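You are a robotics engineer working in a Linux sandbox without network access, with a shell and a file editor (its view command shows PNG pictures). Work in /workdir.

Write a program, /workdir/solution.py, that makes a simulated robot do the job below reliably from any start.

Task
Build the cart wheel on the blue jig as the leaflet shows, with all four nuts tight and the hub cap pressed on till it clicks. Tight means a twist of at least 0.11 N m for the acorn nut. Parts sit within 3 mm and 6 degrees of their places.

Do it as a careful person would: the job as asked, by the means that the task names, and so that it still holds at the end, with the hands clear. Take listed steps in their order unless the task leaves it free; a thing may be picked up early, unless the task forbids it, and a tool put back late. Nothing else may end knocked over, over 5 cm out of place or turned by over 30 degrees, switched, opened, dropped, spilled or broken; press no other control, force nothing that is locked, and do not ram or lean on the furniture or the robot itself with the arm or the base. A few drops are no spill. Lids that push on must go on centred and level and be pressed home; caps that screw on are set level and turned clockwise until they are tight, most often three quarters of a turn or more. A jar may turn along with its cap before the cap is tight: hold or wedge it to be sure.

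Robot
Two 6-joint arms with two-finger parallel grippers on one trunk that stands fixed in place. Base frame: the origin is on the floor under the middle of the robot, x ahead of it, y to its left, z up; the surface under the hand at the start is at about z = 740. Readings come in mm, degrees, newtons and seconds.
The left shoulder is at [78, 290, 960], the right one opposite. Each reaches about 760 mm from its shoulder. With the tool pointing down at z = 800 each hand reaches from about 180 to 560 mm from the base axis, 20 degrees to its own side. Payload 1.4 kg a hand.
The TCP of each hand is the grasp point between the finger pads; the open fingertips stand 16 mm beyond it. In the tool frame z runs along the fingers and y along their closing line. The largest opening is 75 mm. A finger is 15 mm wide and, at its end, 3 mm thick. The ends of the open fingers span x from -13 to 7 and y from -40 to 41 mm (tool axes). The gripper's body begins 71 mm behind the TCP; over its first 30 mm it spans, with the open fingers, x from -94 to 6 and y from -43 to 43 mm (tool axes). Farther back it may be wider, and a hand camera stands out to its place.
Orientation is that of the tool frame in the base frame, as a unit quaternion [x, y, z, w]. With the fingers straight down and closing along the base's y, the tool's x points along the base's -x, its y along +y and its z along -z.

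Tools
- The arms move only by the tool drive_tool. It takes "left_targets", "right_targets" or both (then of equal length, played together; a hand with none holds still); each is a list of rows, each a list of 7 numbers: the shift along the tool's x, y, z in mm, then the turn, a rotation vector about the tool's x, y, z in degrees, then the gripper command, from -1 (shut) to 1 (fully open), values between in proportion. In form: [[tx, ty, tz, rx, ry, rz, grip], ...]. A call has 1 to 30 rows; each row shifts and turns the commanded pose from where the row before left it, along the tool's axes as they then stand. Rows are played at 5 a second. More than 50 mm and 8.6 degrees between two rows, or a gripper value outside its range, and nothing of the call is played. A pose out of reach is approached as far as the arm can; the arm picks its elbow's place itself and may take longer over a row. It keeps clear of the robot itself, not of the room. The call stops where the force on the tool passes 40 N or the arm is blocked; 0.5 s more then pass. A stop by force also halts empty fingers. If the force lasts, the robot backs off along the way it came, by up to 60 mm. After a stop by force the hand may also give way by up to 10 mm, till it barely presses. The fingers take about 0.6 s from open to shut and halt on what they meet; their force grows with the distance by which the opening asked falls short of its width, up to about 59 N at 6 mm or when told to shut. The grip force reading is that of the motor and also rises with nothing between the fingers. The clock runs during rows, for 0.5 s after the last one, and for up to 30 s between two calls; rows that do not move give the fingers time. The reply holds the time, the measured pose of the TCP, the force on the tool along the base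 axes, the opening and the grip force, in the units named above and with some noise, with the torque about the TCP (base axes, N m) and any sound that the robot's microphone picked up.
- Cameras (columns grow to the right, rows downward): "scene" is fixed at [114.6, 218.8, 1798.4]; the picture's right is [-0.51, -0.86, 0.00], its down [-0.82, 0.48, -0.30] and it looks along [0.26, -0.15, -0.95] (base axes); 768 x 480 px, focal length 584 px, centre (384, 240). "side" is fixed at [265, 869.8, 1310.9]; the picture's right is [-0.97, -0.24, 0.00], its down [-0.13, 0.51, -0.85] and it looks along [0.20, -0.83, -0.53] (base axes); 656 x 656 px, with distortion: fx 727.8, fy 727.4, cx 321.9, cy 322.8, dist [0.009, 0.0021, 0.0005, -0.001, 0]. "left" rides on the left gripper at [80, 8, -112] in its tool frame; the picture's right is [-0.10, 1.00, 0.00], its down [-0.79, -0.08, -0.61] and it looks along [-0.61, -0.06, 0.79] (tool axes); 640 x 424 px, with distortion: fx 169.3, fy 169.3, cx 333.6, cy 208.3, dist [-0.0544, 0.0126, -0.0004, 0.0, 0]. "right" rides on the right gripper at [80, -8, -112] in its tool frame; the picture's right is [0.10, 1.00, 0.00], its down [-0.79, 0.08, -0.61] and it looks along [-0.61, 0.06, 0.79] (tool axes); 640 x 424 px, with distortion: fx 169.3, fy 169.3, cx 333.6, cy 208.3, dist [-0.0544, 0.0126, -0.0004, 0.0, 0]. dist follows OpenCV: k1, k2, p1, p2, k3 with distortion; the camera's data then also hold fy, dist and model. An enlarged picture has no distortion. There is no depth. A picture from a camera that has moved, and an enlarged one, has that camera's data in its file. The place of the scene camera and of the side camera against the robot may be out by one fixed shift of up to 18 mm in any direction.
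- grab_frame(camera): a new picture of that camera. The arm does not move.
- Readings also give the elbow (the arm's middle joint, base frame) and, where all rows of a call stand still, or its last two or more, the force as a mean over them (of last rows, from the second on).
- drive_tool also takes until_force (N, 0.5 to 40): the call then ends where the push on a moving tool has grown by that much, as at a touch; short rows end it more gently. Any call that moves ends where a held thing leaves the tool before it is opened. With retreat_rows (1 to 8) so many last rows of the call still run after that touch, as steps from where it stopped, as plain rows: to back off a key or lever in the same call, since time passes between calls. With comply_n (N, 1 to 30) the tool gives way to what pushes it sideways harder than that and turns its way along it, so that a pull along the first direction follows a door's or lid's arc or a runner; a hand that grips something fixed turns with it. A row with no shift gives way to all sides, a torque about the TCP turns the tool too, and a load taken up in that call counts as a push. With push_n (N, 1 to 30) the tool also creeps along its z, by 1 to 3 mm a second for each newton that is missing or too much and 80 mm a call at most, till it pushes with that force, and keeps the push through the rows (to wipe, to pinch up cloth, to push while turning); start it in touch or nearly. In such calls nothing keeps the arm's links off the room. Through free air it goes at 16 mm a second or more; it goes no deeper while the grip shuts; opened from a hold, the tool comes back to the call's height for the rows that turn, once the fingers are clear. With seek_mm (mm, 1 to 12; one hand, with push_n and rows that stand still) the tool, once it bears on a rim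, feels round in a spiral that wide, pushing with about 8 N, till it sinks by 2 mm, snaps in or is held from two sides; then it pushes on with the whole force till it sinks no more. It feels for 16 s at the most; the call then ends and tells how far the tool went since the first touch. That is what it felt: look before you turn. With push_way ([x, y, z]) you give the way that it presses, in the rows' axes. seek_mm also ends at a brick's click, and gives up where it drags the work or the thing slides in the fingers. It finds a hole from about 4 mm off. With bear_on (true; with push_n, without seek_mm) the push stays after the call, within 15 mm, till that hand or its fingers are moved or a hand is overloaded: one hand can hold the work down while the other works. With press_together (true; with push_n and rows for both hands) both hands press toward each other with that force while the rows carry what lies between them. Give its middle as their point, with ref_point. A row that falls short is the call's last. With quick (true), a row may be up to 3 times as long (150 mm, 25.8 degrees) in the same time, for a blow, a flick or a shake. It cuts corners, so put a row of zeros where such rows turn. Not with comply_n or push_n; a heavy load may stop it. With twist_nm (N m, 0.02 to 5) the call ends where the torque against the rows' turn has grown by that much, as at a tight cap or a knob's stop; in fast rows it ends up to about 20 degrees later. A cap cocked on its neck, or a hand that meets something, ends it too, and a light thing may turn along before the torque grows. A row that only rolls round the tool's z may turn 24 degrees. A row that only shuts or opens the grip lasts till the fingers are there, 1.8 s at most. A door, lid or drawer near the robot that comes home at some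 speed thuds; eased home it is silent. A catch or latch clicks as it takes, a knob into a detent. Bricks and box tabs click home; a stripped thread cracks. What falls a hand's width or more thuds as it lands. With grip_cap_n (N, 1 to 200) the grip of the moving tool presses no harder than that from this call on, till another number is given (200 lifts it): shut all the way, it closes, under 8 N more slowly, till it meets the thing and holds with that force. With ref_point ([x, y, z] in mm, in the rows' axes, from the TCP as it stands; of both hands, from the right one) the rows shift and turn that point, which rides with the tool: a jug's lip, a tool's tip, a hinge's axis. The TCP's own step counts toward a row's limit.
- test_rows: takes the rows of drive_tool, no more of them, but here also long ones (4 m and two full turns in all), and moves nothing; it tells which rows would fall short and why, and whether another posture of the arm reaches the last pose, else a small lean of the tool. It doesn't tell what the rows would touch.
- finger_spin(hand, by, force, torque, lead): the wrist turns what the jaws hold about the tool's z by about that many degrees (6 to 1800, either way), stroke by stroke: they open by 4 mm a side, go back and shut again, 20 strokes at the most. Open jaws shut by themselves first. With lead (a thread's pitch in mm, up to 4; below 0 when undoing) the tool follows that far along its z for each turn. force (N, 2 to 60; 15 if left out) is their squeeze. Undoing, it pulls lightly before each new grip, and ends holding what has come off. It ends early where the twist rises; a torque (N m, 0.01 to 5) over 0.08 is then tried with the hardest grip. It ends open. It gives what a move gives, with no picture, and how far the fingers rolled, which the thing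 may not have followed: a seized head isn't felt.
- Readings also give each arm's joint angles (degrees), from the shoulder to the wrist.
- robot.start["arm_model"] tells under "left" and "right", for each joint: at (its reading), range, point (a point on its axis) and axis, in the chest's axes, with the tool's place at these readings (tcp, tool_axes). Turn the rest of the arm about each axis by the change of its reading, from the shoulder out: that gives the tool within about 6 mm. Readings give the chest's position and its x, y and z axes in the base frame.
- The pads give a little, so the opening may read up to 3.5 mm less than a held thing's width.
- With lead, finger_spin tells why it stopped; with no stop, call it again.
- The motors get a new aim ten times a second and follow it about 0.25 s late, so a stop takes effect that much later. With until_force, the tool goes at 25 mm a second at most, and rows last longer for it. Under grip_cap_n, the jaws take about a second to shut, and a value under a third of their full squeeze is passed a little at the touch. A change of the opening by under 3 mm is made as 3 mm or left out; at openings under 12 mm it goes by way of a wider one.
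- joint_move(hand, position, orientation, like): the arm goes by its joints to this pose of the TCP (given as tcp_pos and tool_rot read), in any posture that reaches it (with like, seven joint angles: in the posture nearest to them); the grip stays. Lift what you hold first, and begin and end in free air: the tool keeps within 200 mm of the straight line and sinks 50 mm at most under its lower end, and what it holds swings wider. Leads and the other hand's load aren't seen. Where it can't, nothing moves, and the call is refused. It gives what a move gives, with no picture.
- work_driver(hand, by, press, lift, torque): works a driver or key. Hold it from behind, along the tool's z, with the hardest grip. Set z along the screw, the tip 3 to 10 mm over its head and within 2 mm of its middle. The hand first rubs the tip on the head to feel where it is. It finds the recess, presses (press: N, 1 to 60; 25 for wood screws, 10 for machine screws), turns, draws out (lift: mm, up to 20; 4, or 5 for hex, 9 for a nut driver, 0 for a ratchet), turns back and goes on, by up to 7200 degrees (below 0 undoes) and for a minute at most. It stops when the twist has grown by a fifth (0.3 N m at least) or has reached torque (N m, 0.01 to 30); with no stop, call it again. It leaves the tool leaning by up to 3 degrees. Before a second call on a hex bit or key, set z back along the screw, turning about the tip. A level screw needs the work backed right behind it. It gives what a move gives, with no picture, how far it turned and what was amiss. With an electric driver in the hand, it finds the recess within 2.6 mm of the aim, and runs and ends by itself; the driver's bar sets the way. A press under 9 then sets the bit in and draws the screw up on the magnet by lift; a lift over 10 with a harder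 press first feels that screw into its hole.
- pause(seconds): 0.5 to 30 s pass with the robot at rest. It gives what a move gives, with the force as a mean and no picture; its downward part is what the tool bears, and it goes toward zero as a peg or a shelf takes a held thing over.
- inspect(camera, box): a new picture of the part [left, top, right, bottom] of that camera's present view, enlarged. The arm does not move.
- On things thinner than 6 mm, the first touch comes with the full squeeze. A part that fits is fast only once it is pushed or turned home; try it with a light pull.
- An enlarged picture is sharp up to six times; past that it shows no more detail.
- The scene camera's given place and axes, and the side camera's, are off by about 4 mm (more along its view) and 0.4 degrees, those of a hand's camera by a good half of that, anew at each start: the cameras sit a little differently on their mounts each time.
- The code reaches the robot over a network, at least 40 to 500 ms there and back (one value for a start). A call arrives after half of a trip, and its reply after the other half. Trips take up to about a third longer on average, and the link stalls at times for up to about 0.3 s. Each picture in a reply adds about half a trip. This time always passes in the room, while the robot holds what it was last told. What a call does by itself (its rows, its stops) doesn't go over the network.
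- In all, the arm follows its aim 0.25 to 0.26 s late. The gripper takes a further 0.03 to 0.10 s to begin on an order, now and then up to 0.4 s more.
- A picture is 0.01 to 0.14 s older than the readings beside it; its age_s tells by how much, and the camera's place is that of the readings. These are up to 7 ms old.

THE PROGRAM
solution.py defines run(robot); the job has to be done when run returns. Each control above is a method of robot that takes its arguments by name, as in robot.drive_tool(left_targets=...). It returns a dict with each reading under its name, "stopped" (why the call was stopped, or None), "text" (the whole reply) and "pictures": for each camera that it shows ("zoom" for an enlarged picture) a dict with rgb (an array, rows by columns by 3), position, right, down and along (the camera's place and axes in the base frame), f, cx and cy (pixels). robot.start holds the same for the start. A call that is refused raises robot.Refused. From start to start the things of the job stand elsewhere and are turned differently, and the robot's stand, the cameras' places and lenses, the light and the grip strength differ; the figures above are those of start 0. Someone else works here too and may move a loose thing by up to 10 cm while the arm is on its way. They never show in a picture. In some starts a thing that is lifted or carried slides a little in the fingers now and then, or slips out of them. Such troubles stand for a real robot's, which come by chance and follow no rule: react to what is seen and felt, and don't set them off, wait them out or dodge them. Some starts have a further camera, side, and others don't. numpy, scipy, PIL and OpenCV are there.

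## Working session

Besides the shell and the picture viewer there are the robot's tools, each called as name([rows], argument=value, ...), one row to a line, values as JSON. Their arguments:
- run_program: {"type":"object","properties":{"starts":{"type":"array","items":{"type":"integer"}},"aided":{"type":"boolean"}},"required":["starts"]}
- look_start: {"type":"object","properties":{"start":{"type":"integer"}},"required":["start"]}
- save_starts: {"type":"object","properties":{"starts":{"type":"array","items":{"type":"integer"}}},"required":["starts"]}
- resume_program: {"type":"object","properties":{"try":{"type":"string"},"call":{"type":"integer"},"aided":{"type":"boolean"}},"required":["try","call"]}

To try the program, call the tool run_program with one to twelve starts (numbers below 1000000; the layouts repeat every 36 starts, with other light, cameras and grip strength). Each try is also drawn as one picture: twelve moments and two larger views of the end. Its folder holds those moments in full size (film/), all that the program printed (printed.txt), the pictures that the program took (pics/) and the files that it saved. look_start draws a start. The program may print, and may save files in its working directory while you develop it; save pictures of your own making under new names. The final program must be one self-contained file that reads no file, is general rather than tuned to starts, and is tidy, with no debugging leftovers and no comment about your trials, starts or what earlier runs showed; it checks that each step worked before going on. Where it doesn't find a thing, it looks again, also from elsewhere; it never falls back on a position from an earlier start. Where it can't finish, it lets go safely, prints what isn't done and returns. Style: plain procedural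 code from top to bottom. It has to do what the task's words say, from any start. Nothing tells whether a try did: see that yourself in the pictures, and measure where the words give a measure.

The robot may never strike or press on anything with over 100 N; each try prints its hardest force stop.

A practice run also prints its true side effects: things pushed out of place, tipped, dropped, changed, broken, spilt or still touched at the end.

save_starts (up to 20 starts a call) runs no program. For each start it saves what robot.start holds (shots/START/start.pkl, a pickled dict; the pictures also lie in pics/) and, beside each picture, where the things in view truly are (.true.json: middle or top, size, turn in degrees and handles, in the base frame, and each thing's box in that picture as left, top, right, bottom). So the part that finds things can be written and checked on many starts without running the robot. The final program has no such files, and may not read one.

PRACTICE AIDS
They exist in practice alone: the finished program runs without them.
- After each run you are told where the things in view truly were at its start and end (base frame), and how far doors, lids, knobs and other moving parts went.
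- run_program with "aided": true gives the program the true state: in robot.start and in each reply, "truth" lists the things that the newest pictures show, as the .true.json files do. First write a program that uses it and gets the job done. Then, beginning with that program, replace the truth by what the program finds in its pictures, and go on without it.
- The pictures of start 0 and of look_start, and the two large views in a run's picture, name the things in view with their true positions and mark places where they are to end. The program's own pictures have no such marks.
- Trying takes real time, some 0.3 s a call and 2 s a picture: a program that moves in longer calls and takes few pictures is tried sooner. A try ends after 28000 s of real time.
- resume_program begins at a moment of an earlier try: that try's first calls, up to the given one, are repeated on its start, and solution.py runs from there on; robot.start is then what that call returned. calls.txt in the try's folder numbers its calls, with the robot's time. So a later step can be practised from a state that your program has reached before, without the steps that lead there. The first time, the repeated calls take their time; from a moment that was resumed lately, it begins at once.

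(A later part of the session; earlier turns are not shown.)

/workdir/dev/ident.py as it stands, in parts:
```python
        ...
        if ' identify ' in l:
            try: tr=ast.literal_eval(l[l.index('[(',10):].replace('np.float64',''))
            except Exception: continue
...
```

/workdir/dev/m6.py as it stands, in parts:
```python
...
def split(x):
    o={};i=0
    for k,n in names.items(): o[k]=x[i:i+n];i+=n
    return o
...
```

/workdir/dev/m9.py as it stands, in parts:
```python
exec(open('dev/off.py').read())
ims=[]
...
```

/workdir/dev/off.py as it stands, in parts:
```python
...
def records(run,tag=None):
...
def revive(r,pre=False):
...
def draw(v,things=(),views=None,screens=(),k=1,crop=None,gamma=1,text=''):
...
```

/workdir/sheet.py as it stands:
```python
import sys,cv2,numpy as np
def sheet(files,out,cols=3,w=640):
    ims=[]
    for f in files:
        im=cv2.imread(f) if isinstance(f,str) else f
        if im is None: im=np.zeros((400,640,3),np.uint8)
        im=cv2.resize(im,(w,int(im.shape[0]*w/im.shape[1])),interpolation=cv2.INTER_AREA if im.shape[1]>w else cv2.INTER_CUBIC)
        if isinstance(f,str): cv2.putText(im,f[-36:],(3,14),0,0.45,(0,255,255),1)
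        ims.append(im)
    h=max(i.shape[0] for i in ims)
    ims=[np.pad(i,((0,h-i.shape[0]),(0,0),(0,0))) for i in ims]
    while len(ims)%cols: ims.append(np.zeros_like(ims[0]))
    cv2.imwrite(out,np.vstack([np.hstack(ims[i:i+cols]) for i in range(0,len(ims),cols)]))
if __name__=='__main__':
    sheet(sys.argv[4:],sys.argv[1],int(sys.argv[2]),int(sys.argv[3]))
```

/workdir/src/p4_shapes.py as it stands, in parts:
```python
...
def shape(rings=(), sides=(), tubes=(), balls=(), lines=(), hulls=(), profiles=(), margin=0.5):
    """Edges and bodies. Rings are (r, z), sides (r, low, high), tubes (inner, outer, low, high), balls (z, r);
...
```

run_program(starts=[69,34,131,132,133,134])

```text
start 69: the program ran to its end; ended at 2406 s after 1441 calls; force stops 0; side effects: none; picture: runs/065_start69/film.png
truly, at the start (base frame, mm): red rim half middle [400.0, -210.0, 766.0], turned -73.0 degrees; white rim half middle [663.0, -220.0, 748.0], turned -98.0 degrees; ribbed cart tire middle [459.0, 257.0, 761.0], turned -100.0 degrees; flanged bearing middle [417.0, 484.0, 746.0], turned -89.0 degrees; flanged bearing middle [411.0, 432.0, 746.0], turned 4.0 degrees; brass spacer middle [571.0, 475.0, 754.0], turned -112.0 degrees; orange dust seal middle [430.0, -399.0, 744.0], turned -89.0 degrees; rim bolt middle [416.0, 34.0, 751.0], turned -74.0 degrees; yellow zinc washer middle [710.0, 225.0, 758.0], turned -115.0 degrees; rim bolt middle [338.0, 104.0, 751.0], turned -97.0 degrees; yellow zinc washer middle [692.0, 186.0, 758.0], turned -115.0 degrees; rim bolt middle [481.0, -89.0, 751.0], turned -117.0 degrees; yellow zinc washer middle [675.0, 148.0, 758.0], turned -115.0 degrees; rim bolt middle [377.0, -56.0, 751.0], turned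 -89.0 degrees; yellow zinc washer middle [657.0, 110.0, 758.0], turned -115.0 degrees; acorn nut middle [426.0, -327.0, 751.0], turned -31.0 degrees
truly, at the end (base frame, mm): red rim half middle [510.0, 25.0, 778.0], turned -90.0 degrees; white rim half middle [510.0, 25.0, 793.0], turned -90.0 degrees; ribbed cart tire middle [510.0, 25.0, 776.0], turned -103.0 degrees; flanged bearing middle [510.0, 25.0, 760.0], turned -168.0 degrees; flanged bearing middle [510.0, 25.0, 801.0], turned -48.0 degrees; brass spacer middle [510.0, 25.0, 780.0], turned -174.0 degrees; orange dust seal middle [430.0, -399.0, 744.0], turned -89.0 degrees; rim bolt middle [481.0, -4.0, 788.0], turned -90.0 degrees; yellow zinc washer middle [533.0, 469.0, 741.0], turned -89.0 degrees; rim bolt middle [538.0, -3.0, 788.0], turned -90.0 degrees; yellow zinc washer middle [680.0, 188.0, 749.0], turned -124.0 degrees; rim bolt middle [481.0, 53.0, 788.0], turned -90.0 degrees; yellow zinc washer middle [529.0, 44.0, 789.0], turned -165.0 degrees; rim bolt middle [538.0, 53.0, 788.0], turned -90.0 degrees; yellow zinc washer middle [537.0, -3.0, 789.0], turned -136.0 degrees; acorn nut middle [426.0, -327.0, 751.0], turned -31.0 degrees
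dropped on purpose
dropped on purpose
TROUBLE 11 Abort()

start 34: the program ran to its end; ended at 1222 s after 914 calls; force stops 0; side effects: none; picture: runs/065_start34/film.png
truly, at the start (base frame, mm): red rim half middle [420.0, -176.0, 766.0], turned -79.0 degrees; white rim half middle [590.0, -210.0, 748.0], turned -90.0 degrees; ribbed cart tire middle [458.0, 270.0, 761.0], turned -100.0 degrees; flanged bearing middle [356.0, 452.0, 746.0], turned -63.0 degrees; flanged bearing middle [495.0, 468.0, 746.0], turned -17.0 degrees; brass spacer middle [630.0, 400.0, 754.0], turned -100.0 degrees; orange dust seal middle [472.0, -308.0, 744.0], turned -86.0 degrees; rim bolt middle [428.0, 121.0, 751.0], turned -81.0 degrees; yellow zinc washer middle [652.0, 314.0, 758.0], turned -87.0 degrees; rim bolt middle [404.0, 62.0, 751.0], turned -86.0 degrees; yellow zinc washer middle [655.0, 272.0, 758.0], turned -87.0 degrees; rim bolt middle [418.0, -50.0, 751.0], turned -113.0 degrees; yellow zinc washer middle [657.0, 230.0, 758.0], turned -87.0 degrees; rim bolt middle [334.0, 1.0, 751.0], turned -124.0 degrees; yellow zinc washer middle [660.0, 188.0, 758.0], turned -87.0 degrees; acorn nut middle [406.0, -302.0, 751.0], turned -23.0 degrees
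truly, at the end (base frame, mm): red rim half middle [510.0, 25.0, 778.0], turned -91.0 degrees; white rim half middle [509.0, 25.0, 793.0], turned -89.0 degrees; ribbed cart tire middle [509.0, 26.0, 776.0], turned -98.0 degrees; flanged bearing middle [510.0, 25.0, 760.0], turned -138.0 degrees; flanged bearing middle [510.0, 25.0, 801.0], turned -72.0 degrees; brass spacer middle [510.0, 25.0, 780.0], turned -145.0 degrees; orange dust seal middle [472.0, -308.0, 744.0], turned -86.0 degrees; rim bolt middle [481.0, 54.0, 788.0], turned -30.0 degrees; yellow zinc washer middle [481.0, 54.0, 789.0], turned -179.0 degrees; rim bolt middle [538.0, 53.0, 788.0], turned -90.0 degrees; yellow zinc washer middle [538.0, -3.0, 789.0], turned -65.0 degrees; rim bolt middle [481.0, -3.0, 788.0], turned -90.0 degrees; yellow zinc washer middle [538.0, 53.0, 789.0], turned 42.0 degrees; rim bolt middle [538.0, -3.0, 788.0], turned -150.0 degrees; yellow zinc washer middle [481.0, -3.0, 789.0], turned -146.0 degrees; acorn nut middle [406.0, -302.0, 751.0], turned -23.0 degrees
the tyre hangs askew in the fingers
dropped on purpose
dropped on purpose
dropped on purpose
dropped on purpose

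start 131: the program ran to its end; ended at 1756 s after 1133 calls; force stops 1, the hardest at 40 N; side effects: none; picture: runs/065_start131/film.png
truly, at the start (base frame, mm): red rim half middle [392.0, -182.0, 766.0], turned -94.0 degrees; white rim half middle [591.0, -200.0, 748.0], turned -96.0 degrees; ribbed cart tire middle [457.0, 269.0, 761.0], turned -92.0 degrees; flanged bearing middle [363.0, 420.0, 746.0], turned -90.0 degrees; flanged bearing middle [453.0, 412.0, 746.0], turned -4.0 degrees; brass spacer middle [584.0, 415.0, 754.0], turned -120.0 degrees; orange dust seal middle [364.0, -300.0, 744.0], turned -54.0 degrees; rim bolt middle [371.0, 108.0, 751.0], turned -65.0 degrees; yellow zinc washer middle [627.0, 226.0, 758.0], turned -90.0 degrees; rim bolt middle [324.0, -30.0, 751.0], turned -77.0 degrees; yellow zinc washer middle [627.0, 184.0, 758.0], turned -90.0 degrees; rim bolt middle [385.0, 42.0, 751.0], turned -91.0 degrees; yellow zinc washer middle [627.0, 142.0, 758.0], turned -90.0 degrees; rim bolt middle [339.0, 62.0, 751.0], turned -92.0 degrees; yellow zinc washer middle [626.0, 100.0, 758.0], turned -90.0 degrees; acorn nut middle [467.0, -290.0, 751.0], turned -16.0 degrees
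truly, at the end (base frame, mm): red rim half middle [510.0, 25.0, 778.0], turned -90.0 degrees; white rim half middle [510.0, 24.0, 793.0], turned -90.0 degrees; ribbed cart tire middle [510.0, 25.0, 776.0], turned -84.0 degrees; flanged bearing middle [510.0, 25.0, 760.0], turned -156.0 degrees; flanged bearing middle [510.0, 25.0, 801.0], turned -14.0 degrees; brass spacer middle [510.0, 25.0, 780.0], turned -162.0 degrees; orange dust seal middle [364.0, -300.0, 744.0], turned -54.0 degrees; rim bolt middle [481.0, -3.0, 788.0], turned -90.0 degrees; yellow zinc washer middle [481.0, 54.0, 789.0], turned -86.0 degrees; rim bolt middle [538.0, -4.0, 788.0], turned -90.0 degrees; yellow zinc washer middle [481.0, -3.0, 789.0], turned -27.0 degrees; rim bolt middle [481.0, 53.0, 788.0], turned -90.0 degrees; yellow zinc washer middle [539.0, -4.0, 789.0], turned -119.0 degrees; rim bolt middle [538.0, 53.0, 788.0], turned -90.0 degrees; yellow zinc washer middle [537.0, 54.0, 789.0], turned -10.0 degrees; acorn nut middle [467.0, -290.0, 751.0], turned -16.0 degrees
dropped on purpose
dropped on purpose
dropped on purpose
dropped on purpose

start 132: the program ran to its end; ended at 2709 s after 1701 calls; force stops 0; side effects: none; picture: runs/065_start132/film.png
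truly, at the start (base frame, mm): red rim half middle [426.0, -166.0, 766.0], turned -88.0 degrees; white rim half middle [597.0, -190.0, 748.0], turned -97.0 degrees; ribbed cart tire middle [468.0, 265.0, 761.0], turned -85.0 degrees; flanged bearing middle [333.0, 433.0, 746.0], turned -78.0 degrees; flanged bearing middle [532.0, 415.0, 746.0], turned -8.0 degrees; brass spacer middle [607.0, 456.0, 754.0], turned -86.0 degrees; orange dust seal middle [373.0, -341.0, 744.0], turned -102.0 degrees; rim bolt middle [363.0, 124.0, 751.0], turned -109.0 degrees; yellow zinc washer middle [641.0, 235.0, 758.0], turned -100.0 degrees; rim bolt middle [336.0, 34.0, 751.0], turned -99.0 degrees; yellow zinc washer middle [634.0, 193.0, 758.0], turned -100.0 degrees; rim bolt middle [390.0, 1.0, 751.0], turned -103.0 degrees; yellow zinc washer middle [627.0, 152.0, 758.0], turned -100.0 degrees; rim bolt middle [318.0, -68.0, 751.0], turned -106.0 degrees; yellow zinc washer middle [620.0, 110.0, 758.0], turned -100.0 degrees; acorn nut middle [419.0, -342.0, 751.0], turned 1.0 degrees
truly, at the end (base frame, mm): red rim half middle [510.0, 24.0, 778.0], turned -89.0 degrees; white rim half middle [510.0, 24.0, 793.0], turned -88.0 degrees; ribbed cart tire middle [510.0, 24.0, 776.0], turned -81.0 degrees; flanged bearing middle [510.0, 25.0, 760.0], turned -151.0 degrees; flanged bearing middle [510.0, 25.0, 801.0], turned -55.0 degrees; brass spacer middle [510.0, 25.0, 780.0], turned -133.0 degrees; orange dust seal middle [373.0, -341.0, 744.0], turned -102.0 degrees; rim bolt middle [482.0, -4.0, 788.0], turned -89.0 degrees; yellow zinc washer middle [481.0, -4.0, 789.0], turned -65.0 degrees; rim bolt middle [538.0, 54.0, 788.0], turned -90.0 degrees; yellow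 zinc washer middle [539.0, 54.0, 789.0], turned 9.0 degrees; rim bolt middle [481.0, 53.0, 788.0], turned -90.0 degrees; yellow zinc washer middle [538.0, -3.0, 789.0], turned -64.0 degrees; rim bolt middle [538.0, -3.0, 788.0], turned -90.0 degrees; yellow zinc washer middle [480.0, 53.0, 789.0], turned 79.0 degrees; acorn nut middle [419.0, -342.0, 751.0], turned 1.0 degrees
the lower bearing has slipped out of the fingers
the red rim half has slipped out of the fingers
the tyre hangs askew in the fingers
the tyre has slipped out of the fingers
dropped on purpose
dropped on purpose
dropped on purpose
dropped on purpose

start 133: the program ran to its end; ended at 2022 s after 1367 calls; force stops 0; side effects: none; picture: runs/065_start133/film.png
truly, at the start (base frame, mm): 
truly, at the end (base frame, mm): red rim half middle [510.0, 25.0, 778.0], turned -89.0 degrees; white rim half middle [510.0, 25.0, 793.0], turned -91.0 degrees; ribbed cart tire middle [510.0, 25.0, 776.0], turned -121.0 degrees; flanged bearing middle [510.0, 25.0, 760.0], turned -150.0 degrees; flanged bearing middle [510.0, 25.0, 801.0], turned -89.0 degrees; brass spacer middle [510.0, 25.0, 780.0], turned -167.0 degrees; orange dust seal middle [486.0, -407.0, 744.0], turned -110.0 degrees; rim bolt middle [482.0, 54.0, 788.0], turned -90.0 degrees; yellow zinc washer middle [538.0, -3.0, 789.0], turned 23.0 degrees; rim bolt middle [539.0, 53.0, 788.0], turned -90.0 degrees; yellow zinc washer middle [538.0, 53.0, 789.0], turned -126.0 degrees; rim bolt middle [538.0, -3.0, 788.0], turned -90.0 degrees; yellow zinc washer middle [521.0, 58.0, 789.0], turned 136.0 degrees; rim bolt middle [481.0, -3.0, 788.0], turned -30.0 degrees; yellow zinc washer middle [481.0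, -3.0, 789.0], turned -47.0 degrees; acorn nut middle [418.0, -343.0, 751.0], turned 25.0 degrees
dropped on purpose
dropped on purpose
dropped on purpose
the washer has slipped out of the fingers
TROUBLE 13 Trouble('no washer was found that a hand can take')

start 134: the program ran to its end; ended at 1677 s after 926 calls; force stops 0; side effects: none; picture: runs/065_start134/film.png
truly, at the start (base frame, mm): 
truly, at the end (base frame, mm): red rim half middle [510.0, 25.0, 778.0], turned -90.0 degrees; white rim half middle [510.0, 26.0, 793.0], turned -91.0 degrees; ribbed cart tire middle [510.0, 25.0, 776.0], turned -93.0 degrees; flanged bearing middle [510.0, 25.0, 760.0], turned -137.0 degrees; flanged bearing middle [510.0, 25.0, 801.0], turned -15.0 degrees; brass spacer middle [510.0, 25.0, 780.0], turned -97.0 degrees; orange dust seal middle [366.0, -335.0, 744.0], turned -89.0 degrees; rim bolt middle [538.0, -3.0, 788.0], turned -90.0 degrees; yellow zinc washer middle [481.0, -4.0, 789.0], turned 15.0 degrees; rim bolt middle [481.0, -4.0, 788.0], turned -90.0 degrees; yellow zinc washer middle [538.0, -2.0, 789.0], turned -92.0 degrees; rim bolt middle [538.0, 53.0, 788.0], turned -90.0 degrees; yellow zinc washer middle [481.0, 54.0, 789.0], turned -141.0 degrees; rim bolt middle [481.0, 54.0, 788.0], turned -90.0 degrees; yellow zinc washer middle [537.0, 53.0, 789.0], turned -9.0 degrees; acorn nut middle [416.0, -319.0, 751.0], turned 26.0 degrees
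dropped on purpose
dropped on purpose
dropped on purpose
dropped on purpose
```

```bash
cd /workdir; for r in runs/065_*; do echo "== $r"; grep -h "missing\|DROP\|STRAY\|TROUBLE\|RESTS washer\|SLIP\|find_again failed\|thud" $r/log.txt | sed 's/  */ /g; s/np.float64//g' | grep -v SLIP | cut -c1-100; done
```

```text
== runs/065_start131
[103|157s] missing [] [('tyr', (464.0), (255.0)), ('spa', (594.0), (397.0)), ('low', (374.0), (409.0
[542|771s] DROP stud [530.46 -24.08 825.46]
[556|787s] RESTS washer [-6.67 -4.35 37.78 -0.31 0.26 31.7 ] 0.17
[563|799s] STRAY [511.67 -42.92 788.74] 0.61 46.47 [0.8, 0.68] 0
[613|862s] RESTS washer [-0.13 -0.95 -0.18 0.02 0.19 -4.63] 0.88
[634|898s] DROP wheel [482.7 -7.04 852.93]
[645|918s] STRAY [467.98 -9.21 788.64] 0.26 -109.60 [0.79, 0.89] -0.02
[690|983s] RESTS washer [-0.52 0.53 -0.51 -0.24 -0.12 -0.89] 0.67
[704|1005s] DROP lift [623.2 169.34 780.25]
[785|1122s] RESTS washer [-0.71 0.67 -0.42 -0.13 -0.17 9.65] 0.79
[808|1156s] DROP lift [631.56 205.96 776.79]
[820|1178s] STRAY [622.08 201.31 765.72] 59.92 0.00 [0.44, 0.34] 0
[829|1198s] STRAY [624.72 201.18 760.09] 59.49 1.71 [0.43, 0.37] 0
[892|1317s] STRAY [623.73 200.4 761.83] 61.01 0.11 [0.53, 0.32] 0
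[909|1356s] STRAY [620.42 201.44 765.99] 59.36 0.38 [0.5, 0.42] 0
[966|1450s] STRAY [621.3 201.88 766.2 ] 64.56 -0.56 [0.71, 0.25] 0
[983|1490s] STRAY [630.31 203.77 750.86] 60.54 -0.35 [0.51, 0.33] 0
[1051|1613s] STRAY [624.23 203.72 760.45] 62.23 -0.49 [0.57, 0.4] 0
[1070|1648s] STRAY [637.45 202.38 752.74] 43.92 -0.55 [0.9, 0.52] 0
[1130|1744s] RESTS washer [-0.74 0.67 -0.16 -0.21 -0.22 5.99] 0.86
== runs/065_start132
[89|115s] missing [] [('tyr', (464.0), (282.0)), ('upp', (524.0), (433.0)), ('low', (325.0), (446.0)
[598|783s] DROP wheel [533.41 53.54 847.17]
[609|802s] STRAY [533.53 46.94 791.37] 77.00 22.56 [0.68, 0.32] -0.50
[617|821s] STRAY [529.37 51.98 793.21] 77.22 37.54 [0.25, 0.34] -0.94
[674|914s] STRAY [ 288.54 -124.23 771.25] 63.42 1.72 [0.47, 0.3] 0
[680|928s] STRAY [447.12 -86.23 747.78] 60.80 17.48 [0.08, 0.02] -0.73
[686|943s] STRAY [ 585.16 -283.04 747.69] 60.17 0.32 [0.07, 0.0] -9.37
[692|958s] STRAY [ 409.11 -113.48 762.42] 72.21 -58.08 [0.09, 0.01] 0
[698|972s] STRAY [ 377.95 -101.02 748.18] 77.34 -63.39 [0.05, 0.01] -19.26
[781|1100s] STRAY [ 288.56 -133.14 770.59] 62.20 1.62 [0.47, 0.31] 0
[787|1116s] STRAY [ 579.16 -285.65 747.75] 61.06 -0.88 [0.05, 0.0] -1.73
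[793|1132s] STRAY [ 408.03 -118.98 764.15] 74.42 -61.90 [0.06, 0.0] 0
[799|1147s] STRAY [444.77 -81.84 752.83] 60.81 22.74 [0.13, 0.0] 0
[805|1162s] STRAY [ 366.24 -107.16 752.23] 73.72 -57.20 [0.03, 0.0] 0
[820|1188s] STRAY [ 598.67 -601.23 746.9 ] 46.45 2.32 [0.26, 0.49] -3.67
[855|1239s] RESTS washer [-1.01 0.7 -0.2 -0.08 -0.14 0.1 ] 0.94
[876|1270s] DROP way [576.46 136.44 843.22]
[877|1271s] >> heard: thud
[932|1353s] STRAY [ 293.65 -130.72 759.61] 63.45 0.47 [0.38, 0.39] 0
[938|1368s] STRAY [448.08 -87.8 747.69] 59.91 20.51 [0.11, 0.0] -1.48
[944|1383s] STRAY [ 579.76 -285.41 747.71] 60.16 0.91 [0.03, 0.0] -7.30
[950|1398s] STRAY [ 406.08 -115.27 769.27] 75.16 -60.84 [0.05, 0.0] 0
[956|1414s] STRAY [ 369.52 -100.9 748.14] 76.38 -59.31 [0.03, 0.0] -3.93
[1029|1535s] STRAY [447.44 -82.6 747.74] 60.79 20.82 [0.18, 0.01] -4.87
[1035|1552s] STRAY [ 578.87 -284.26 750.96] 63.09 -0.91 [0.1, 0.0] 0
[1041|1567s] STRAY [ 437.47 -103.46 747.69] 60.02 -0.43 [0.01, 0.0] -61.47
[1047|1581s] STRAY [ 374.38 -103.72 748.13] 75.73 -60.39 [0.03, 0.0] -17.26
[1123|1703s] STRAY [ 290.22 -132.5 763.88] 95.74 -178.19 [0.13, 0.5] 0
[1129|1718s] STRAY [444.35 -83.04 752.41] 59.51 18.22 [0.14, 0.0] 0
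[1135|1734s] STRAY [ 573.69 -282.2 763.81] 62.31 0.49 [0.07, 0.01] 0
[1141|1749s] STRAY [ 434.29 -116.63 748.11] 74.59 -59.92 [0.05, 0.0] -26.88
[1147|1763s] STRAY [ 365.04 -104.19 749.14] 74.97 -62.33 [0.05, 0.0] 0
[1186|1821s] RESTS washer [ 1.03 0.46 -0.68 -0.12 -0.19 -1.05] 0.70
[1201|1847s] DROP way [569.32 143.43 842.69]
[1202|1848s] >> heard: thud
[1256|1931s] STRAY [ 286.78 -134.96 785.24] 70.93 1.61 [0.24, 0.24] 0
[1262|1947s] STRAY [ 423.82 -177.22 747.7 ] 59.97 1.07 [0.06, 0.0] -23.52
[1268|1962s] STRAY [445.93 -80.95 750.32] 61.06 21.25 [0.1, 0.01] 0
[1274|1977s] STRAY [450.71 -99.87 747.81] 62.88 0.25 [0.1, 0.0] -94.39
[1280|1992s] STRAY [ 375.51 -105.13 748.14] 74.92 -58.47 [0.04, 0.0] -17.05
[1365|2126s] STRAY [ 287.53 -130.55 773.2 ] 62.69 1.50 [0.48, 0.3] 0
[1371|2143s] STRAY [ 577.88 -284.96 752.9 ] 60.22 1.06 [0.05, 0.0] 0
[1377|2159s] STRAY [ 439.08 -105.47 747.71] 60.16 0.94 [0.04, 0.0] -47.36
[1383|2174s] STRAY [452.4 -83.11 747.71] 60.59 20.04 [0.1, 0.01] -11.68
[1389|2189s] STRAY [ 369.6 -103.81 748.11] 73.98 -59.74 [0.03, 0.0] -4.38
[1402|2216s] STRAY [ 714.39 -594.55 747.52] 26.31 2.99 [0.15, 0.84] 0
[1439|2269s] RESTS washer [-0.63 0.72 -0.33 0.02 -0.16 1.21] 0.87
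[1465|2311s] STRAY [447.86 -79.47 747.73] 60.83 19.59 [0.12, 0.01] -2.29
[1471|2328s] STRAY [ 523.14 -109.93 747.74] 60.41 -1.94 [0.07, 0.0] -34.94
[1477|2344s] STRAY [ 579.13 -285.72 747.69] 59.21 1.87 [0.05, 0.01] -1.93
[1483|2360s] STRAY [ 411.03 -120.09 753.31] 74.77 -61.61 [0.05, 0.0] 0
[1489|2374s] STRAY [ 370.19 -102.67 748.11] 74.70 59.96 [0.03, 0.0] -35.18
[1528|2442s] STRAY [532.87 51.46 796.15] 73.32 63.96 [0.94, 0.4] -0.84
[1557|2492s] STRAY [526.07 62.73 792.45] 24.44 65.54 [0.77, 0.79] -0.18
[1596|2563s] DROP wheel [518.1 62.42 848.34]
[1606|2579s] STRAY [516.46 77.16 788.91] 0.17 -71.79 [0.87, 0.81] 0
[1661|2650s] STRAY [515.96 77.58 789.22] 0.51 -57.07 [0.91, 0.86] 0
[1698|2698s] RESTS washer [-1.1 0.33 -0.76 -0.28 -0.47 -1.42] 0.80
== runs/065_start133
[88|110s] missing [] [('tyr', (455.0), (273.0)), ('spa', (570.0), (435.0)), ('upp', (417.0), (435.0)
[90|119s] find_again failed 0.07
[135|190s] find_again failed 0.03
[553|722s] DROP wheel [501.29 39.77 841.12]
[564|740s] STRAY [511.9 58.37 789.14] 0.86 144.11 [0.79, 0.95] 0
[597|788s] STRAY [511.5 57.46 788.78] 1.05 142.82 [0.86, 0.97] 0
[638|838s] RESTS washer [-0.57 1.05 -0.4 -0.24 -0.49 1.08] 0.97
[657|868s] DROP stud [544.19 46.75 827.11]
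[671|880s] RESTS washer [-1.98 6.22 40.33 0.04 0.06 21.67] 0.24
[678|892s] STRAY [525.27 59.59 788.94] 0.94 146.34 [0.75, 0.91] 0
[723|949s] RESTS washer [ 0.17 0.52 -0.62 -0.51 -0.24 -0.01] 0.79
[743|976s] DROP lift [622.1 228.76 774.73]
[770|1019s] STRAY [530.96 46.14 789.38] 0.23 156.00 [0.93, 0.91] -0.16
[803|1072s] STRAY [530.93 46.22 789.53] 0.24 -30.73 [0.93, 0.93] -0.20
[854|1141s] STRAY [531.56 44.23 789.66] 0.15 -101.48 [0.84, 0.89] -0.28
[857|1155s] find_again failed 0.00
[865|1170s] STRAY [532.15 43.94 788.69] 0.61 140.92 [0.89, 0.93] -0.05
[920|1245s] STRAY [531.55 44.36 789.84] 0.22 120.91 [0.87, 0.84] -0.38
[922|1255s] find_again failed 0.00
[929|1268s] STRAY [531.45 44.55 789.56] 0.45 -142.29 [0.8, 0.93] -0.25
[988|1349s] STRAY [531.98 43.98 789.01] 0.64 -179.68 [0.83, 0.91] -0.00
[996|1366s] STRAY [531.14 44.49 788.69] 0.42 161.08 [0.83, 0.9] 0
[1004|1384s] STRAY [531.32 44.29 788.71] 0.38 158.84 [0.9, 0.88] 0
[1151|1616s] RESTS washer [-0.47 0.29 -0.04 0.35 0.56 0.27] 0.57
[1158|1629s] STRAY [529.86 44.27 788.71] 0.31 -149.14 [0.87, 0.86] 0
[1166|1648s] STRAY [530.44 43.85 789.04] 0.04 -134.29 [0.83, 0.86] 0
[1174|1666s] STRAY [530.94 43.79 788.71] 0.70 158.37 [0.87, 0.9] 0
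[1229|1764s] STRAY [531.3 43.84 788.71] 0.75 173.48 [0.85, 0.87] -0.08
[1237|1782s] STRAY [530.73 43.71 788.67] 0.45 157.29 [0.89, 0.77] -0.12
[1245|1800s] STRAY [531.37 43.74 788.68] 0.53 155.40 [0.81, 0.93] -0.43
[1300|1898s] STRAY [530.74 43.74 788.7 ] 0.65 157.00 [0.85, 0.84] -0.05
[1308|1917s] STRAY [530.91 43.52 788.82] 0.60 176.37 [0.81, 0.85] 0
[1316|1934s] STRAY [530.86 44.03 788.9 ] 0.44 163.19 [0.9, 0.89] 0
[1363|2016s] TROUBLE no washer was found that a hand can take
== runs/065_start134
[95|176s] missing [] [('tyr', (448.0), (276.0)), ('spa', (598.0), (394.0)), ('upp', (473.0), (486.0)
[546|956s] DROP lift [650.48 211.89 779.11]
[558|982s] STRAY [656.17 211.56 745.77] 33.53 4.18 [0.95, 0.8] -2.28
[597|1051s] RESTS washer [-0.64 1.02 -0.18 0.11 -0.08 0.02] 0.90
[619|1092s] DROP way [584.52 84.42 847.19]
[696|1236s] RESTS washer [-0.7 -0.27 -0.42 0.77 -0.13 -0.73] 0.79
[739|1326s] DROP stud [483.18 6.41 826.62]
[753|1344s] RESTS washer [ 1.77 7.95 39.05 0.05 0.12 -60.2 ] 0.21
[760|1360s] STRAY [472.68 14.18 788.75] 1.08 48.55 [0.86, 0.82] -0.82
[806|1434s] RESTS washer [-1.05 -0.36 -0.29 -0.31 -0.12 0.62] 0.94
[809|1446s] find_again failed 0.26
[818|1466s] STRAY [606.34 138.49 745.88] 32.85 -174.12 [0.83, 0.78] -1.76
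[862|1556s] DROP stud [483.9 59.07 827.68]
[870|1567s] RESTS washer [ -0.52 -0.8 -2.4 0.05 0.11 -49.72] 0.49
[878|1585s] STRAY [498.02 75.57 788.69] 0.60 158.73 [0.75, 0.82] -0.01
[923|1663s] RESTS washer [-0.65 0.86 -0.32 -0.03 -0.32 2.16] 0.88
== runs/065_start34
[105|150s] missing [] [('tyr', (454.0), (271.0)), ('low', (354.0), (454.0)), ('upp', (491.0), (467.0
[548|719s] DROP lift [658.39 314.62 773.58]
[560|739s] STRAY [658.8 315.87 750.77] 31.77 0.44 [0.7, 0.56] 0
[617|826s] RESTS washer [-1.02 0.66 -0.24 -0.37 0. 0.02] 0.91
[634|852s] DROP wheel [542.21 27.17 848.34]
[644|867s] STRAY [542.19 27.26 789.06] 0.05 -62.98 [0.93, 0.86] 0
[681|926s] >> heard: thud
[724|974s] RESTS washer [-0.7 -0.46 -0.01 0.01 -0.24 1. ] 0.85
[744|1006s] DROP lift [640.03 184.3 763.36]
[795|1064s] RESTS washer [-0.8 0.12 -0.32 -0.04 -0.21 -0.94] 0.91
[833|1125s] DROP stud [478.41 50.02 829.45]
[847|1137s] RESTS washer [-0.93 0.75 9.48 0.11 -0.05 -9.73] 0.42
[854|1149s] STRAY [485.41 42.1 789.54] 0.57 29.31 [0.76, 0.88] 0
[911|1212s] RESTS washer [-0.39 0.98 -0.05 0.16 0.07 1.68] 0.94
== runs/065_start69
[118|169s] missing [] [('tyr', (455.0), (286.0)), ('bol', (342.0), (128.0)), ('bol', (388.0), (-25.0
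[143|210s] STRAY [699.44 227.38 751.72] 45.26 -20.43 [0.83, 0.54] 0
[174|266s] find_again failed 0.21
[176|268s] find_again failed 0.33
[180|272s] find_again failed 0.19
[778|1075s] DROP wheel [537.01 74.4 846.61]
[789|1094s] STRAY [535.91 75.44 789.92] 0.32 -28.87 [0.78, 0.83] 0
[792|1107s] find_again failed 0.00
[800|1122s] STRAY [536.01 75.62 789.81] 0.49 -2.12 [0.8, 0.88] 0
[803|1134s] find_again failed 0.00
[811|1149s] STRAY [536.35 75.49 789.83] 0.21 -96.99 [0.84, 0.86] 0
[826|1171s] find_again failed 0.43
[833|1183s] STRAY [535.71 75.33 790.01] 0.29 -11.18 [0.82, 0.81] 0
[836|1197s] find_again failed 0.00
[844|1212s] STRAY [536. 75.2 790.08] 0.63 9.85 [0.88, 0.84] 0
[847|1226s] find_again failed 0.00
[855|1241s] STRAY [535.93 75.29 790.5 ] 0.51 7.48 [0.88, 0.78] 0
[860|1258s] find_again failed 0.00
[868|1274s] STRAY [535.93 75.1 789.23] 0.34 6.28 [0.86, 0.86] 0
[876|1292s] STRAY [535.08 75.58 789.45] 0.76 38.71 [0.92, 0.83] 0
[884|1311s] STRAY [536.62 75.15 789.69] 0.27 -151.69 [0.86, 0.86] 0
[898|1340s] STRAY [684.01 228.25 744.82] 0.19 18.00 [0.73, 0.66] 0
[900|1350s] find_again failed 0.15
[939|1400s] RESTS washer [-0.93 0.4 -0.41 0.01 -0.44 -3.36] 0.97
[941|1406s] find_again failed 0.28
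[950|1422s] STRAY [688.2 225.98 748.18] 75.89 -15.85 [0.39, 0.24] -7.40
[959|1439s] STRAY [684.19 228.22 745.11] 0.20 -47.72 [0.62, 0.67] 0
[961|1446s] find_again failed 0.31
[970|1461s] STRAY [684.06 228.13 745.7 ] 0.20 -151.48 [0.73, 0.68] 0
[972|1469s] find_again failed 0.27
[981|1484s] STRAY [683.72 228.56 745.05] 0.15 -165.05 [0.68, 0.72] 0
[983|1492s] find_again failed 0.31
[992|1508s] STRAY [683.96 228.33 746.41] 0.38 -104.45 [0.68, 0.68] 0
[1001|1526s] STRAY [684.5 227.84 746.31] 0.49 100.29 [0.75, 0.69] 0
[1052|1614s] STRAY [ 609.09 -380.41 750.58] 88.84 81.46 [0.38, 0.29] -1.45
[1058|1628s] STRAY [ 574.54 -256.8 754.84] 43.83 -64.08 [0.26, 0.37] -3.61
[1064|1645s] STRAY [ 305.2 -476.68 769.36] 58.93 2.56 [0.28, 0.37] 0
[1070|1660s] STRAY [ 302.83 -120.67 762.31] 81.72 3.33 [0.12, 0.93] 0
[1076|1676s] STRAY [ 536.17 -402.75 770.32] 74.24 19.96 [0.02, 0.02] 0
[1082|1691s] STRAY [390.77 -90.54 747.69] 59.90 -20.77 [0.04, 0.01] -18.15
[1088|1706s] STRAY [443.13 -90.61 748.13] 74.97 -1.38 [0.01, 0.0] -47.31
[1113|1744s] DROP lift [684.83 263.95 750.51]
[1125|1764s] STRAY [670.17 240.82 764.03] 54.27 -16.82 [0.27, 0.58] 0
[1134|1782s] STRAY [671.58 240.87 764.33] 54.34 -17.24 [0.4, 0.57] 0
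[1182|1869s] STRAY [ 614.64 -379.59 748.04] 88.50 53.61 [0.5, 0.32] -3.27
[1188|1887s] STRAY [ 294.27 -120.35 784.86] 80.56 3.47 [0.11, 0.94] 0
[1194|1904s] STRAY [ 527.25 -405.87 794.89] 59.87 21.90 [0.0, 0.04] 0
[1200|1921s] STRAY [450.88 -90.45 748.12] 74.72 -0.60 [0.02, 0.0] -62.65
[1206|1936s] STRAY [370.28 -97.09 747.67] 59.67 39.57 [0.01, 0.0] -8.89
[1214|1956s] find_again failed 0.31
[1224|1973s] STRAY [670.64 240.94 764.17] 54.87 -17.10 [0.39, 0.56] 0
[1230|1988s] STRAY [688.22 265.74 750.33] 45.66 -19.89 [0.88, 0.56] 0
[1239|2006s] STRAY [670.91 240.41 763.72] 55.75 -17.13 [0.47, 0.57] 0
[1289|2094s] STRAY [ 334.84 -486. 748.07] 69.19 3.39 [0.3, 0.47] -50.32
[1295|2111s] STRAY [ 299.9 -118.22 769.15] 81.10 3.41 [0.08, 0.93] 0
[1301|2128s] STRAY [ 488.34 -220.61 781.65] 58.74 20.84 [0.02, 0.01] 0
[1307|2145s] STRAY [ 560.39 -387.4 747.69] 60.09 0.13 [0.02, 0.02] -31.52
[1313|2160s] STRAY [ 488.08 -265.63 773.35] 59.85 20.17 [0.0, 0.0] 0
[1319|2175s] STRAY [453.43 -87.53 747.69] 60.21 -0.01 [0.01, 0.0] -79.85
[1325|2191s] STRAY [370.21 -97.14 753.87] 75.26 -39.42 [0.01, 0.0] 0
[1336|2213s] find_again failed 0.44
[1341|2218s] find_again failed 0.35
[1372|2269s] STRAY [679.1 229. 746.03] 0.68 -122.50 [0.75, 0.73] 0
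[1414|2337s] STRAY [ 316.94 -479.71 765.88] 59.15 4.55 [0.14, 0.49] 0
[1420|2354s] STRAY [448.34 -91.69 747.66] 59.42 -0.55 [0.03, 0.0] -66.10
[1426|2371s] STRAY [ 556.59 -391.29 747.7 ] 59.87 1.15 [0.02, 0.01] -18.76
[1432|2388s] STRAY [375.36 -97.05 748.13] 75.90 -59.39 [0.04, 0.0] -3.27
[1437|2401s] TROUBLE 
```

```bash
cd /workdir; cat > dev/strayv.py <<'E'
# strayv.py run:call ... : crops of the two views of stray measurements
exec(open('dev/off.py').read())
ims=[]
for a in sys.argv[1:]:
    run,c=a.split(':');R=[r for r in records(run,'fit') if r['call']==int(c)]
    V,T=revive(R[-1])
    for v in V:
        im=draw(v,[] if os.environ.get('RAW') else T[:1],V)[::-1,::-1]; h,w=im.shape[:2]
        im=im[h//2-150:h//2+150,w//2-170:w//2+170].copy(); cv2.putText(im,a[9:],(3,16),0,.55,(0,255,255),1); ims.append(im)
sheet(ims,'v/a.png',int(os.environ.get('C',6)),int(os.environ.get('W',280)))
E
RAW=1 python dev/strayv.py 065_start131:820 065_start132:609 065_start132:674 065_start132:680 065_start133:803 065_start69:789 065_start69:898 065_start69:900 065_start69:961 065_start69:1125 065_start69:1070 065_start69:1052 065_start132:1402
```

```text
(no output)
```

View /workdir/v/a.png

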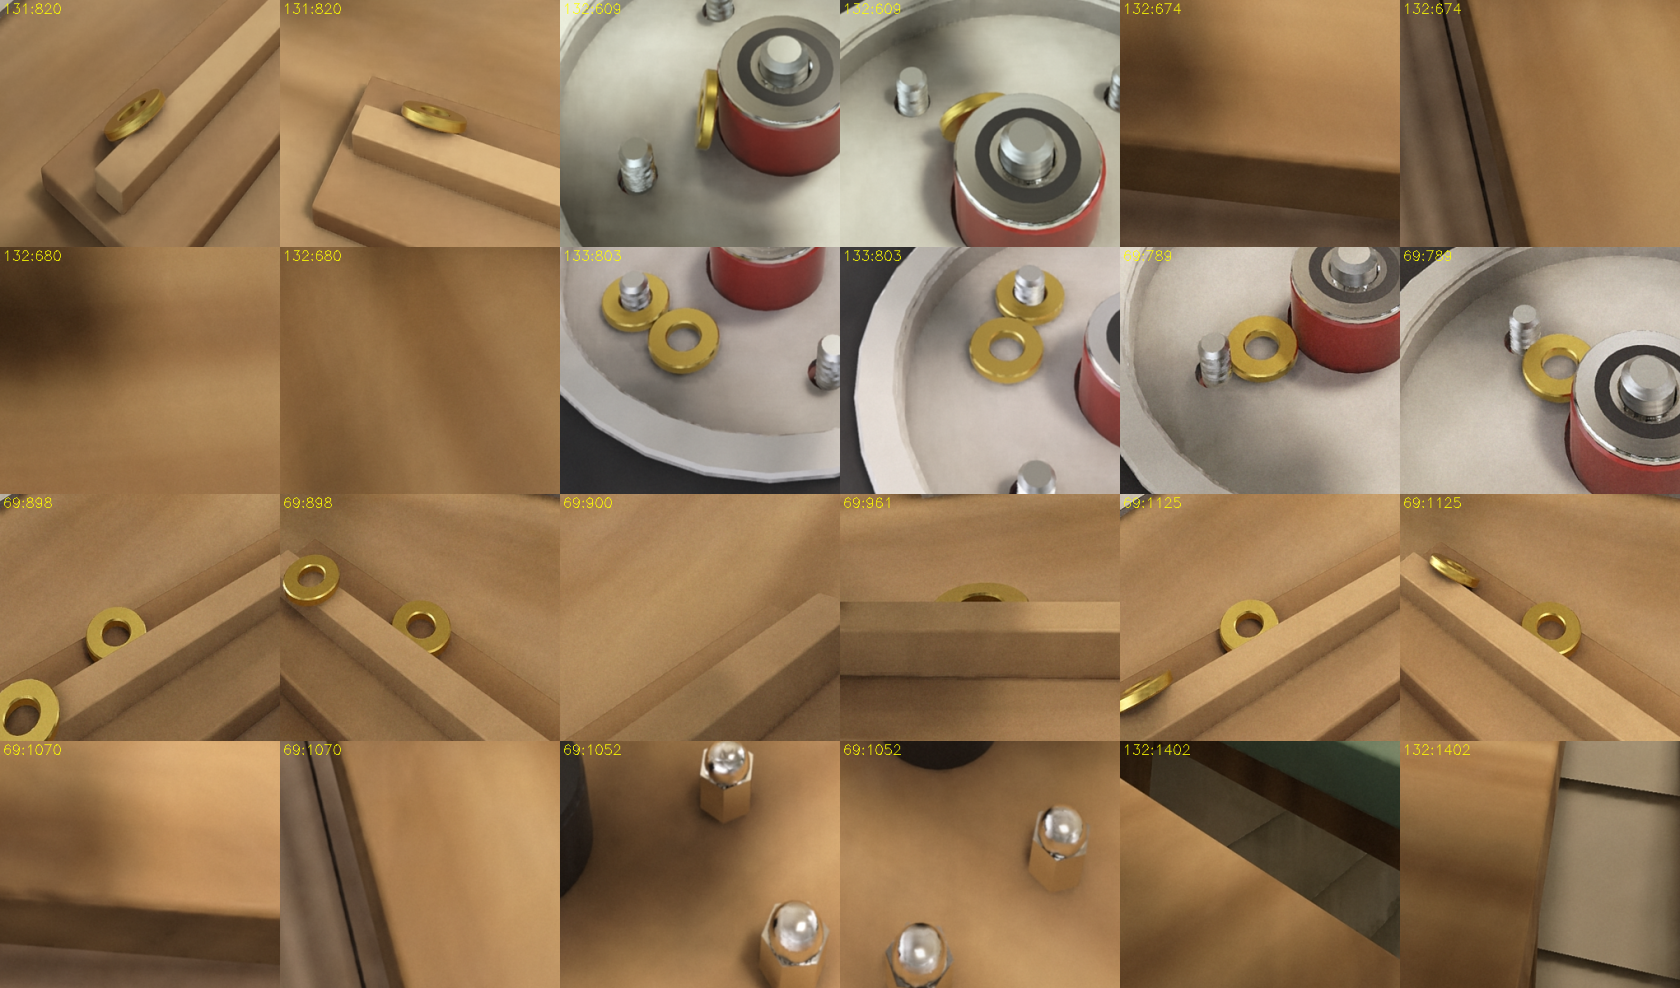

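```bash
cd /workdir && f(){ W=150 ./lg $1 | awk -F'[[|]' -v a=$2 -v b=$3 '$2>=a && $2<=b' | grep -v 'sight\| line\| enter\| lead\|identify\|yellow\|STRAY.*\[0\.[0-4][0-9]*, 0\.[0-4]' | sed 's/\(\.[0-9][0-9]\)[0-9]*/\1/g'; echo; }; f 065_start69 118 215 | head -42; f 065_start133 565 600;  f 065_start133 744 870; f 065_start69 789 830
```

```text
[118|169s] missing [] [('tyr', (455.0), (286.0)), ('bol', (342.0), (128.0)), ('bol', (388.0), (-25.0)), ('bol', (422.0), (64.0)), ('upp', (397.0), (45
[118|169s] CHECKPOINT s real 231 cpu 33
[118|169s] grasp washer ((-14.24), 'left', (21.55), 48, 0)
[118|169s] grasp washer ((-7.21), 'left', (31.55), 48, 0)
[118|169s] grasp washer ((-7.75), 'left', (26.55), 48, 0)
[118|169s] grasp washer ((-7.75), 'left', (26.55), 48, 0)
[118|169s] grasp washer ((-11.77), 'left', (-58.44), 54, 0)
[118|169s] grasp washer ((-6.55), 'left', (31.55), 48, 0)
[118|169s] grasp washer ((-10.20), 'left', (-58.44), 48, 0)
[118|169s] grasp washer ((-7.58), 'left', (26.55), 48, 0)
[118|169s] grasp washer ((-7.21), 'left', (31.55), 48, 0)
[120|176s] find_again washer 0.85 67 [5.7 -1.99 -3.27 0.26 -0.2 0.]
[120|176s] grasp washer ((-7.73), 'left', (26.55), 48, 0)
[122|178s] find_again washer 0.79 68 [-1.1 -0.98 0.93 0.39 -0.24 -0.]
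[124|180s] find_again washer 0.97 63 [-0.92 -0.58 0.3 0.33 -0.16 0.]
[130|186s] at grasp [2.14 0.03 0.98]
[132|191s] closed 0.00 [1.47 -0.28 0.34] [-3.1 0.6 0.7]
[143|210s] STRAY [699.44 227.38 751.72] 45.26 -20.43 [0.83, 0.54] 0
[143|210s] grasp washer ((-7.75), 'left', (26.55), 48, 0)
[143|210s] grasp washer ((-7.75), 'left', (26.55), 48, 0)
[143|210s] grasp washer ((-11.77), 'left', (-58.44), 54, 0)
[143|210s] grasp washer ((-6.55), 'left', (31.55), 48, 0)
[143|210s] grasp washer ((-10.20), 'left', (-58.44), 48, 0)
[143|210s] grasp washer ((-7.58), 'left', (26.55), 48, 0)
[143|210s] grasp washer ((-7.25), 'left', (26.55), 48, 0)
[145|218s] find_again washer 0.88 67 [5.67 -5.53 -5.73 0.13 0.03 0.]
[145|218s] grasp washer ((-7.45), 'left', (26.55), 48, 0)
[148|221s] find_again washer 0.88 62 [1.14 -1.86 4.84 0.16 0.08 -0.]
[151|224s] find_again washer 0.85 63 [-0.17 1.15 -0.11 0.22 0.08 -0.]
[157|230s] at grasp [0.06 0.16 0.67]
[159|235s] closed 18.20 [-0.11 0.28 0.4] [-0.4 0.2 -0.3]
[161|237s] in hand 18.20 0.94 55 [-0.91 -0.47 -0.59 -0.08 0.3 -0.01] [4.2 -2. -1.7]
[163|242s] ASIDE [488.39 503.15 740. 0. 0. 25.37] 62 -2.26 [-22.56 39.87 110.08 -7.61 88.7 5.61]
[166|250s] touch 4.70 1.39
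[172|258s] grasp washer ((-7.75), 'left', (26.55), 48, 0)
[172|258s] grasp washer ((-7.75), 'left', (26.55), 48, 0)
[172|258s] grasp washer ((-10.21), 'left', (-58.44), 48, 0)
[172|258s] grasp washer ((-7.58), 'left', (26.55), 48, 0)
[172|258s] grasp washer ((-3.90), 'left', (25), 30, 0)
[172|258s] grasp washer ((-3.90), 'left', (25), 30, 0)
[172|258s] grasp fallen washer ((-8.59), 'left', (-40.43), 54, 0)
[174|266s] find_again failed 0.21
[566|751s] find_again washer 0.94 36 [-1.2 0.81 0.1 0.02 -0.15 -0.]
[566|751s] grasp washer ((-9.74), 'left', (-55), 30, 0)
[568|753s] find_again washer 1.00 16 [0.66 -0.06 0.15 -0.03 -0. -0.]
[570|755s] find_again washer 1.00 14 [-0.21 0.47 -0.5 -0.04 0.02 -0.]
[573|758s] find_again washer 1.00 13 [-0.23 0.39 -0.46 -0.01 0.02 -0.]
[573|758s] landed [-0.69 0.35 -2.26]
[575|760s] find_again washer 1.00 14 [0.05 -0.14 -0.01 -0.02 0.02 -0.]
[575|760s] landed [-0.92 0.63 -1.69]
[578|763s] find_again washer 1.00 13 [0.19 0.05 -0.02 -0.01 0.01 -0.]
[578|763s] landed [-1.64 0.57 -0.85]
[581|766s] find_again washer 1.00 13 [0.34 0.13 -0.04 -0.02 0.01 0.]
[581|766s] landed [-1.26 0.5 -1.24]
[590|776s] find_again washer 1.00 15 [-0.92 -0.68 0.16 -0.03 -0.01 0.]
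[590|776s] landed [-2.02 -1.68 -2.25]
[597|788s] STRAY [511.5 57.46 788.78] 1.05 142.82 [0.86, 0.97] 0
[597|788s] grasp washer ((-10.07), 'left', (-75), 30, 0)
[599|798s] find_again washer 0.93 37 [-0.98 0.62 0.16 -0.02 0. 0.]
[599|798s] grasp washer ((-10.07), 'left', (-75), 30, 0)

[744|978s] SLIP [621.85 228.78 774.2]
[749|985s] grasp washer ((-11.73), 'left', (-10), 48, 0)
[751|990s] find_again washer 0.94 74 [-5.91 1.83 6.37 0.45 -0.15 0.]
[751|990s] grasp washer ((-9.27), 'left', (5), 42, 0)
[753|992s] find_again washer 0.91 74 [0.31 -0.74 0.62 0.34 -0.19 -0.]
[755|994s] find_again washer 0.92 75 [-0.41 -0.17 0.12 0.34 -0.15 0.]
[757|996s] find_again washer 0.93 73 [-0.38 0.12 -0.01 0.31 -0.09 0.]
[757|996s] landed [1. -0.28 0.24]
[757|996s] at grasp [1. -0.28 0.24]
[758|998s] closed 16.70 [0.52 -0.47 0.66] [-3.1 1.8 2.5]
[760|1000s] in hand 16.70 0.85 54 [6.27 0.53 -1.21 0.05 -0.58 -0.] [-0.2 0.5 -2.5]
[761|1005s] >> stopped in row 14 (left hand): the held thing left the tool; the commanded pose is now the measured one
[761|1005s] SLIP [506.67 18.6 843.07]
[770|1019s] STRAY [530.96 46.14 789.38] 0.23 156.00 [0.93, 0.91] -0.16
[770|1019s] grasp washer ((-7.18), 'right', (35), 42, 0)
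[773|1034s] find_again washer 0.78 55 [-1.08 1.37 -0.01 -0.04 -0.01 0.]
[773|1034s] grasp washer ((-6.05), 'right', (30), 42, 0)
[776|1037s] find_again washer 0.85 61 [1.9 1.33 0.29 0.1 -0.25 0.]
[778|1038s] find_again washer 0.96 38 [-0.56 -0.06 -0.57 0.03 -0.02 -0.]
[781|1041s] find_again washer 0.94 41 [-0.92 -0.93 -0.34 0.05 0.05 -0.]
[781|1041s] landed [-1.83 -0.77 -3.57]
[783|1044s] find_again washer 0.96 36 [2.25 1.67 -0.92 0.11 -0.14 -0.]
[783|1044s] landed [0.85 -0.51 -4.48]
[791|1052s] find_again washer 0.92 63 [-0.72 -1.16 0.35 0.08 0.08 0.]
[791|1052s] landed [-1.06 -0.74 -3.95]
[793|1054s] find_again washer 0.90 62 [-0.32 -0.2 0.06 0.03 0.08 0.]
[793|1054s] landed [-1.45 -0.71 -3.78]
[795|1056s] find_again washer 0.91 63 [-0.48 -0.21 0.34 0.1 0.17 0.]
[795|1056s] landed [-1.97 -0.79 -3.62]
[803|1072s] STRAY [530.93 46.22 789.53] 0.24 -30.73 [0.93, 0.93] -0.20
[803|1072s] grasp washer ((-9.96), 'right', (35), 42, 0)
[806|1084s] find_again washer 0.83 37 [-1.47 1.38 -0.35 -0.08 -0.06 0.]
[806|1084s] grasp washer ((-8.82), 'right', (30), 42, 0)
[808|1086s] find_again washer 0.84 65 [1.08 1.29 0.14 0.14 -0.24 0.]
[811|1088s] find_again washer 0.88 65 [-0.06 -0.01 0.77 0.03 0.09 -0.]
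[814|1091s] find_again washer 0.94 39 [-0.52 -0.67 -0.85 0.09 -0.03 0.]
[814|1091s] landed [-2.12 -1.13 -3.74]
[822|1100s] find_again washer 0.92 64 [0.45 -0.06 -0.29 -0.04 0.12 0.]
[822|1100s] landed [-2.01 -0.99 -3.55]
[830|1108s] find_again washer 0.85 66 [0.01 0.27 -0.1 -0.01 0.06 -0.]
[830|1108s] landed [-1.74 -0.94 -3.66]
[838|1116s] find_again washer 0.88 66 [-0.37 0.28 0.02 -0.01 0.05 0.]
[838|1116s] landed [-1.92 -1.03 -3.6]
[846|1124s] find_again washer 0.88 66 [-0.07 -0.25 0.01 -0.02 0.2 0.]
[846|1124s] landed [-1.88 -1.03 -3.48]
[854|1141s] STRAY [531.56 44.23 789.66] 0.15 -101.48 [0.84, 0.89] -0.28
[854|1141s] grasp washer ((-12.91), 'right', (30), 42, 0)
[857|1155s] find_again failed 0.00
[865|1170s] STRAY [532.15 43.94 788.69] 0.61 140.92 [0.89, 0.93] -0.05
[865|1170s] grasp washer ((-16.02), 'right', (30), 42, 0)
[868|1184s] find_again washer 0.83 60 [-1.68 2.21 0.82 0.03 0.04 0.]
[868|1184s] grasp washer ((-17.01), 'right', (30), 42, 0)
[870|1186s] find_again washer 1.00 33 [2.03 1.71 -0.84 0.29 -0.2 -0.]

[789|1094s] STRAY [535.91 75.44 789.92] 0.32 -28.87 [0.78, 0.83] 0
[789|1094s] grasp washer ((-13.89), 'right', (40), 42, 0)
[792|1107s] find_again failed 0.00
[800|1122s] STRAY [536.01 75.62 789.81] 0.49 -2.12 [0.8, 0.88] 0
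[800|1122s] grasp washer ((-14.42), 'right', (55), 42, 0)
[803|1134s] find_again failed 0.00
[811|1149s] STRAY [536.35 75.49 789.83] 0.21 -96.99 [0.84, 0.86] 0
[811|1149s] grasp washer ((-15.97), 'left', (25), 24, 0)
[813|1158s] find_again washer 0.94 18 [-1.05 0.66 -1.1 -0. 0.03 0.]
[813|1158s] grasp washer ((-17.34), 'left', (25), 24, 0)
[815|1160s] find_again washer 0.90 10 [3.33 0.34 -1.42 -0.04 -0.02 0.]
[818|1162s] find_again washer 0.64 11 [2.01 2.22 -2.41 0. -0.02 0.]
[826|1171s] find_again failed 0.43
```

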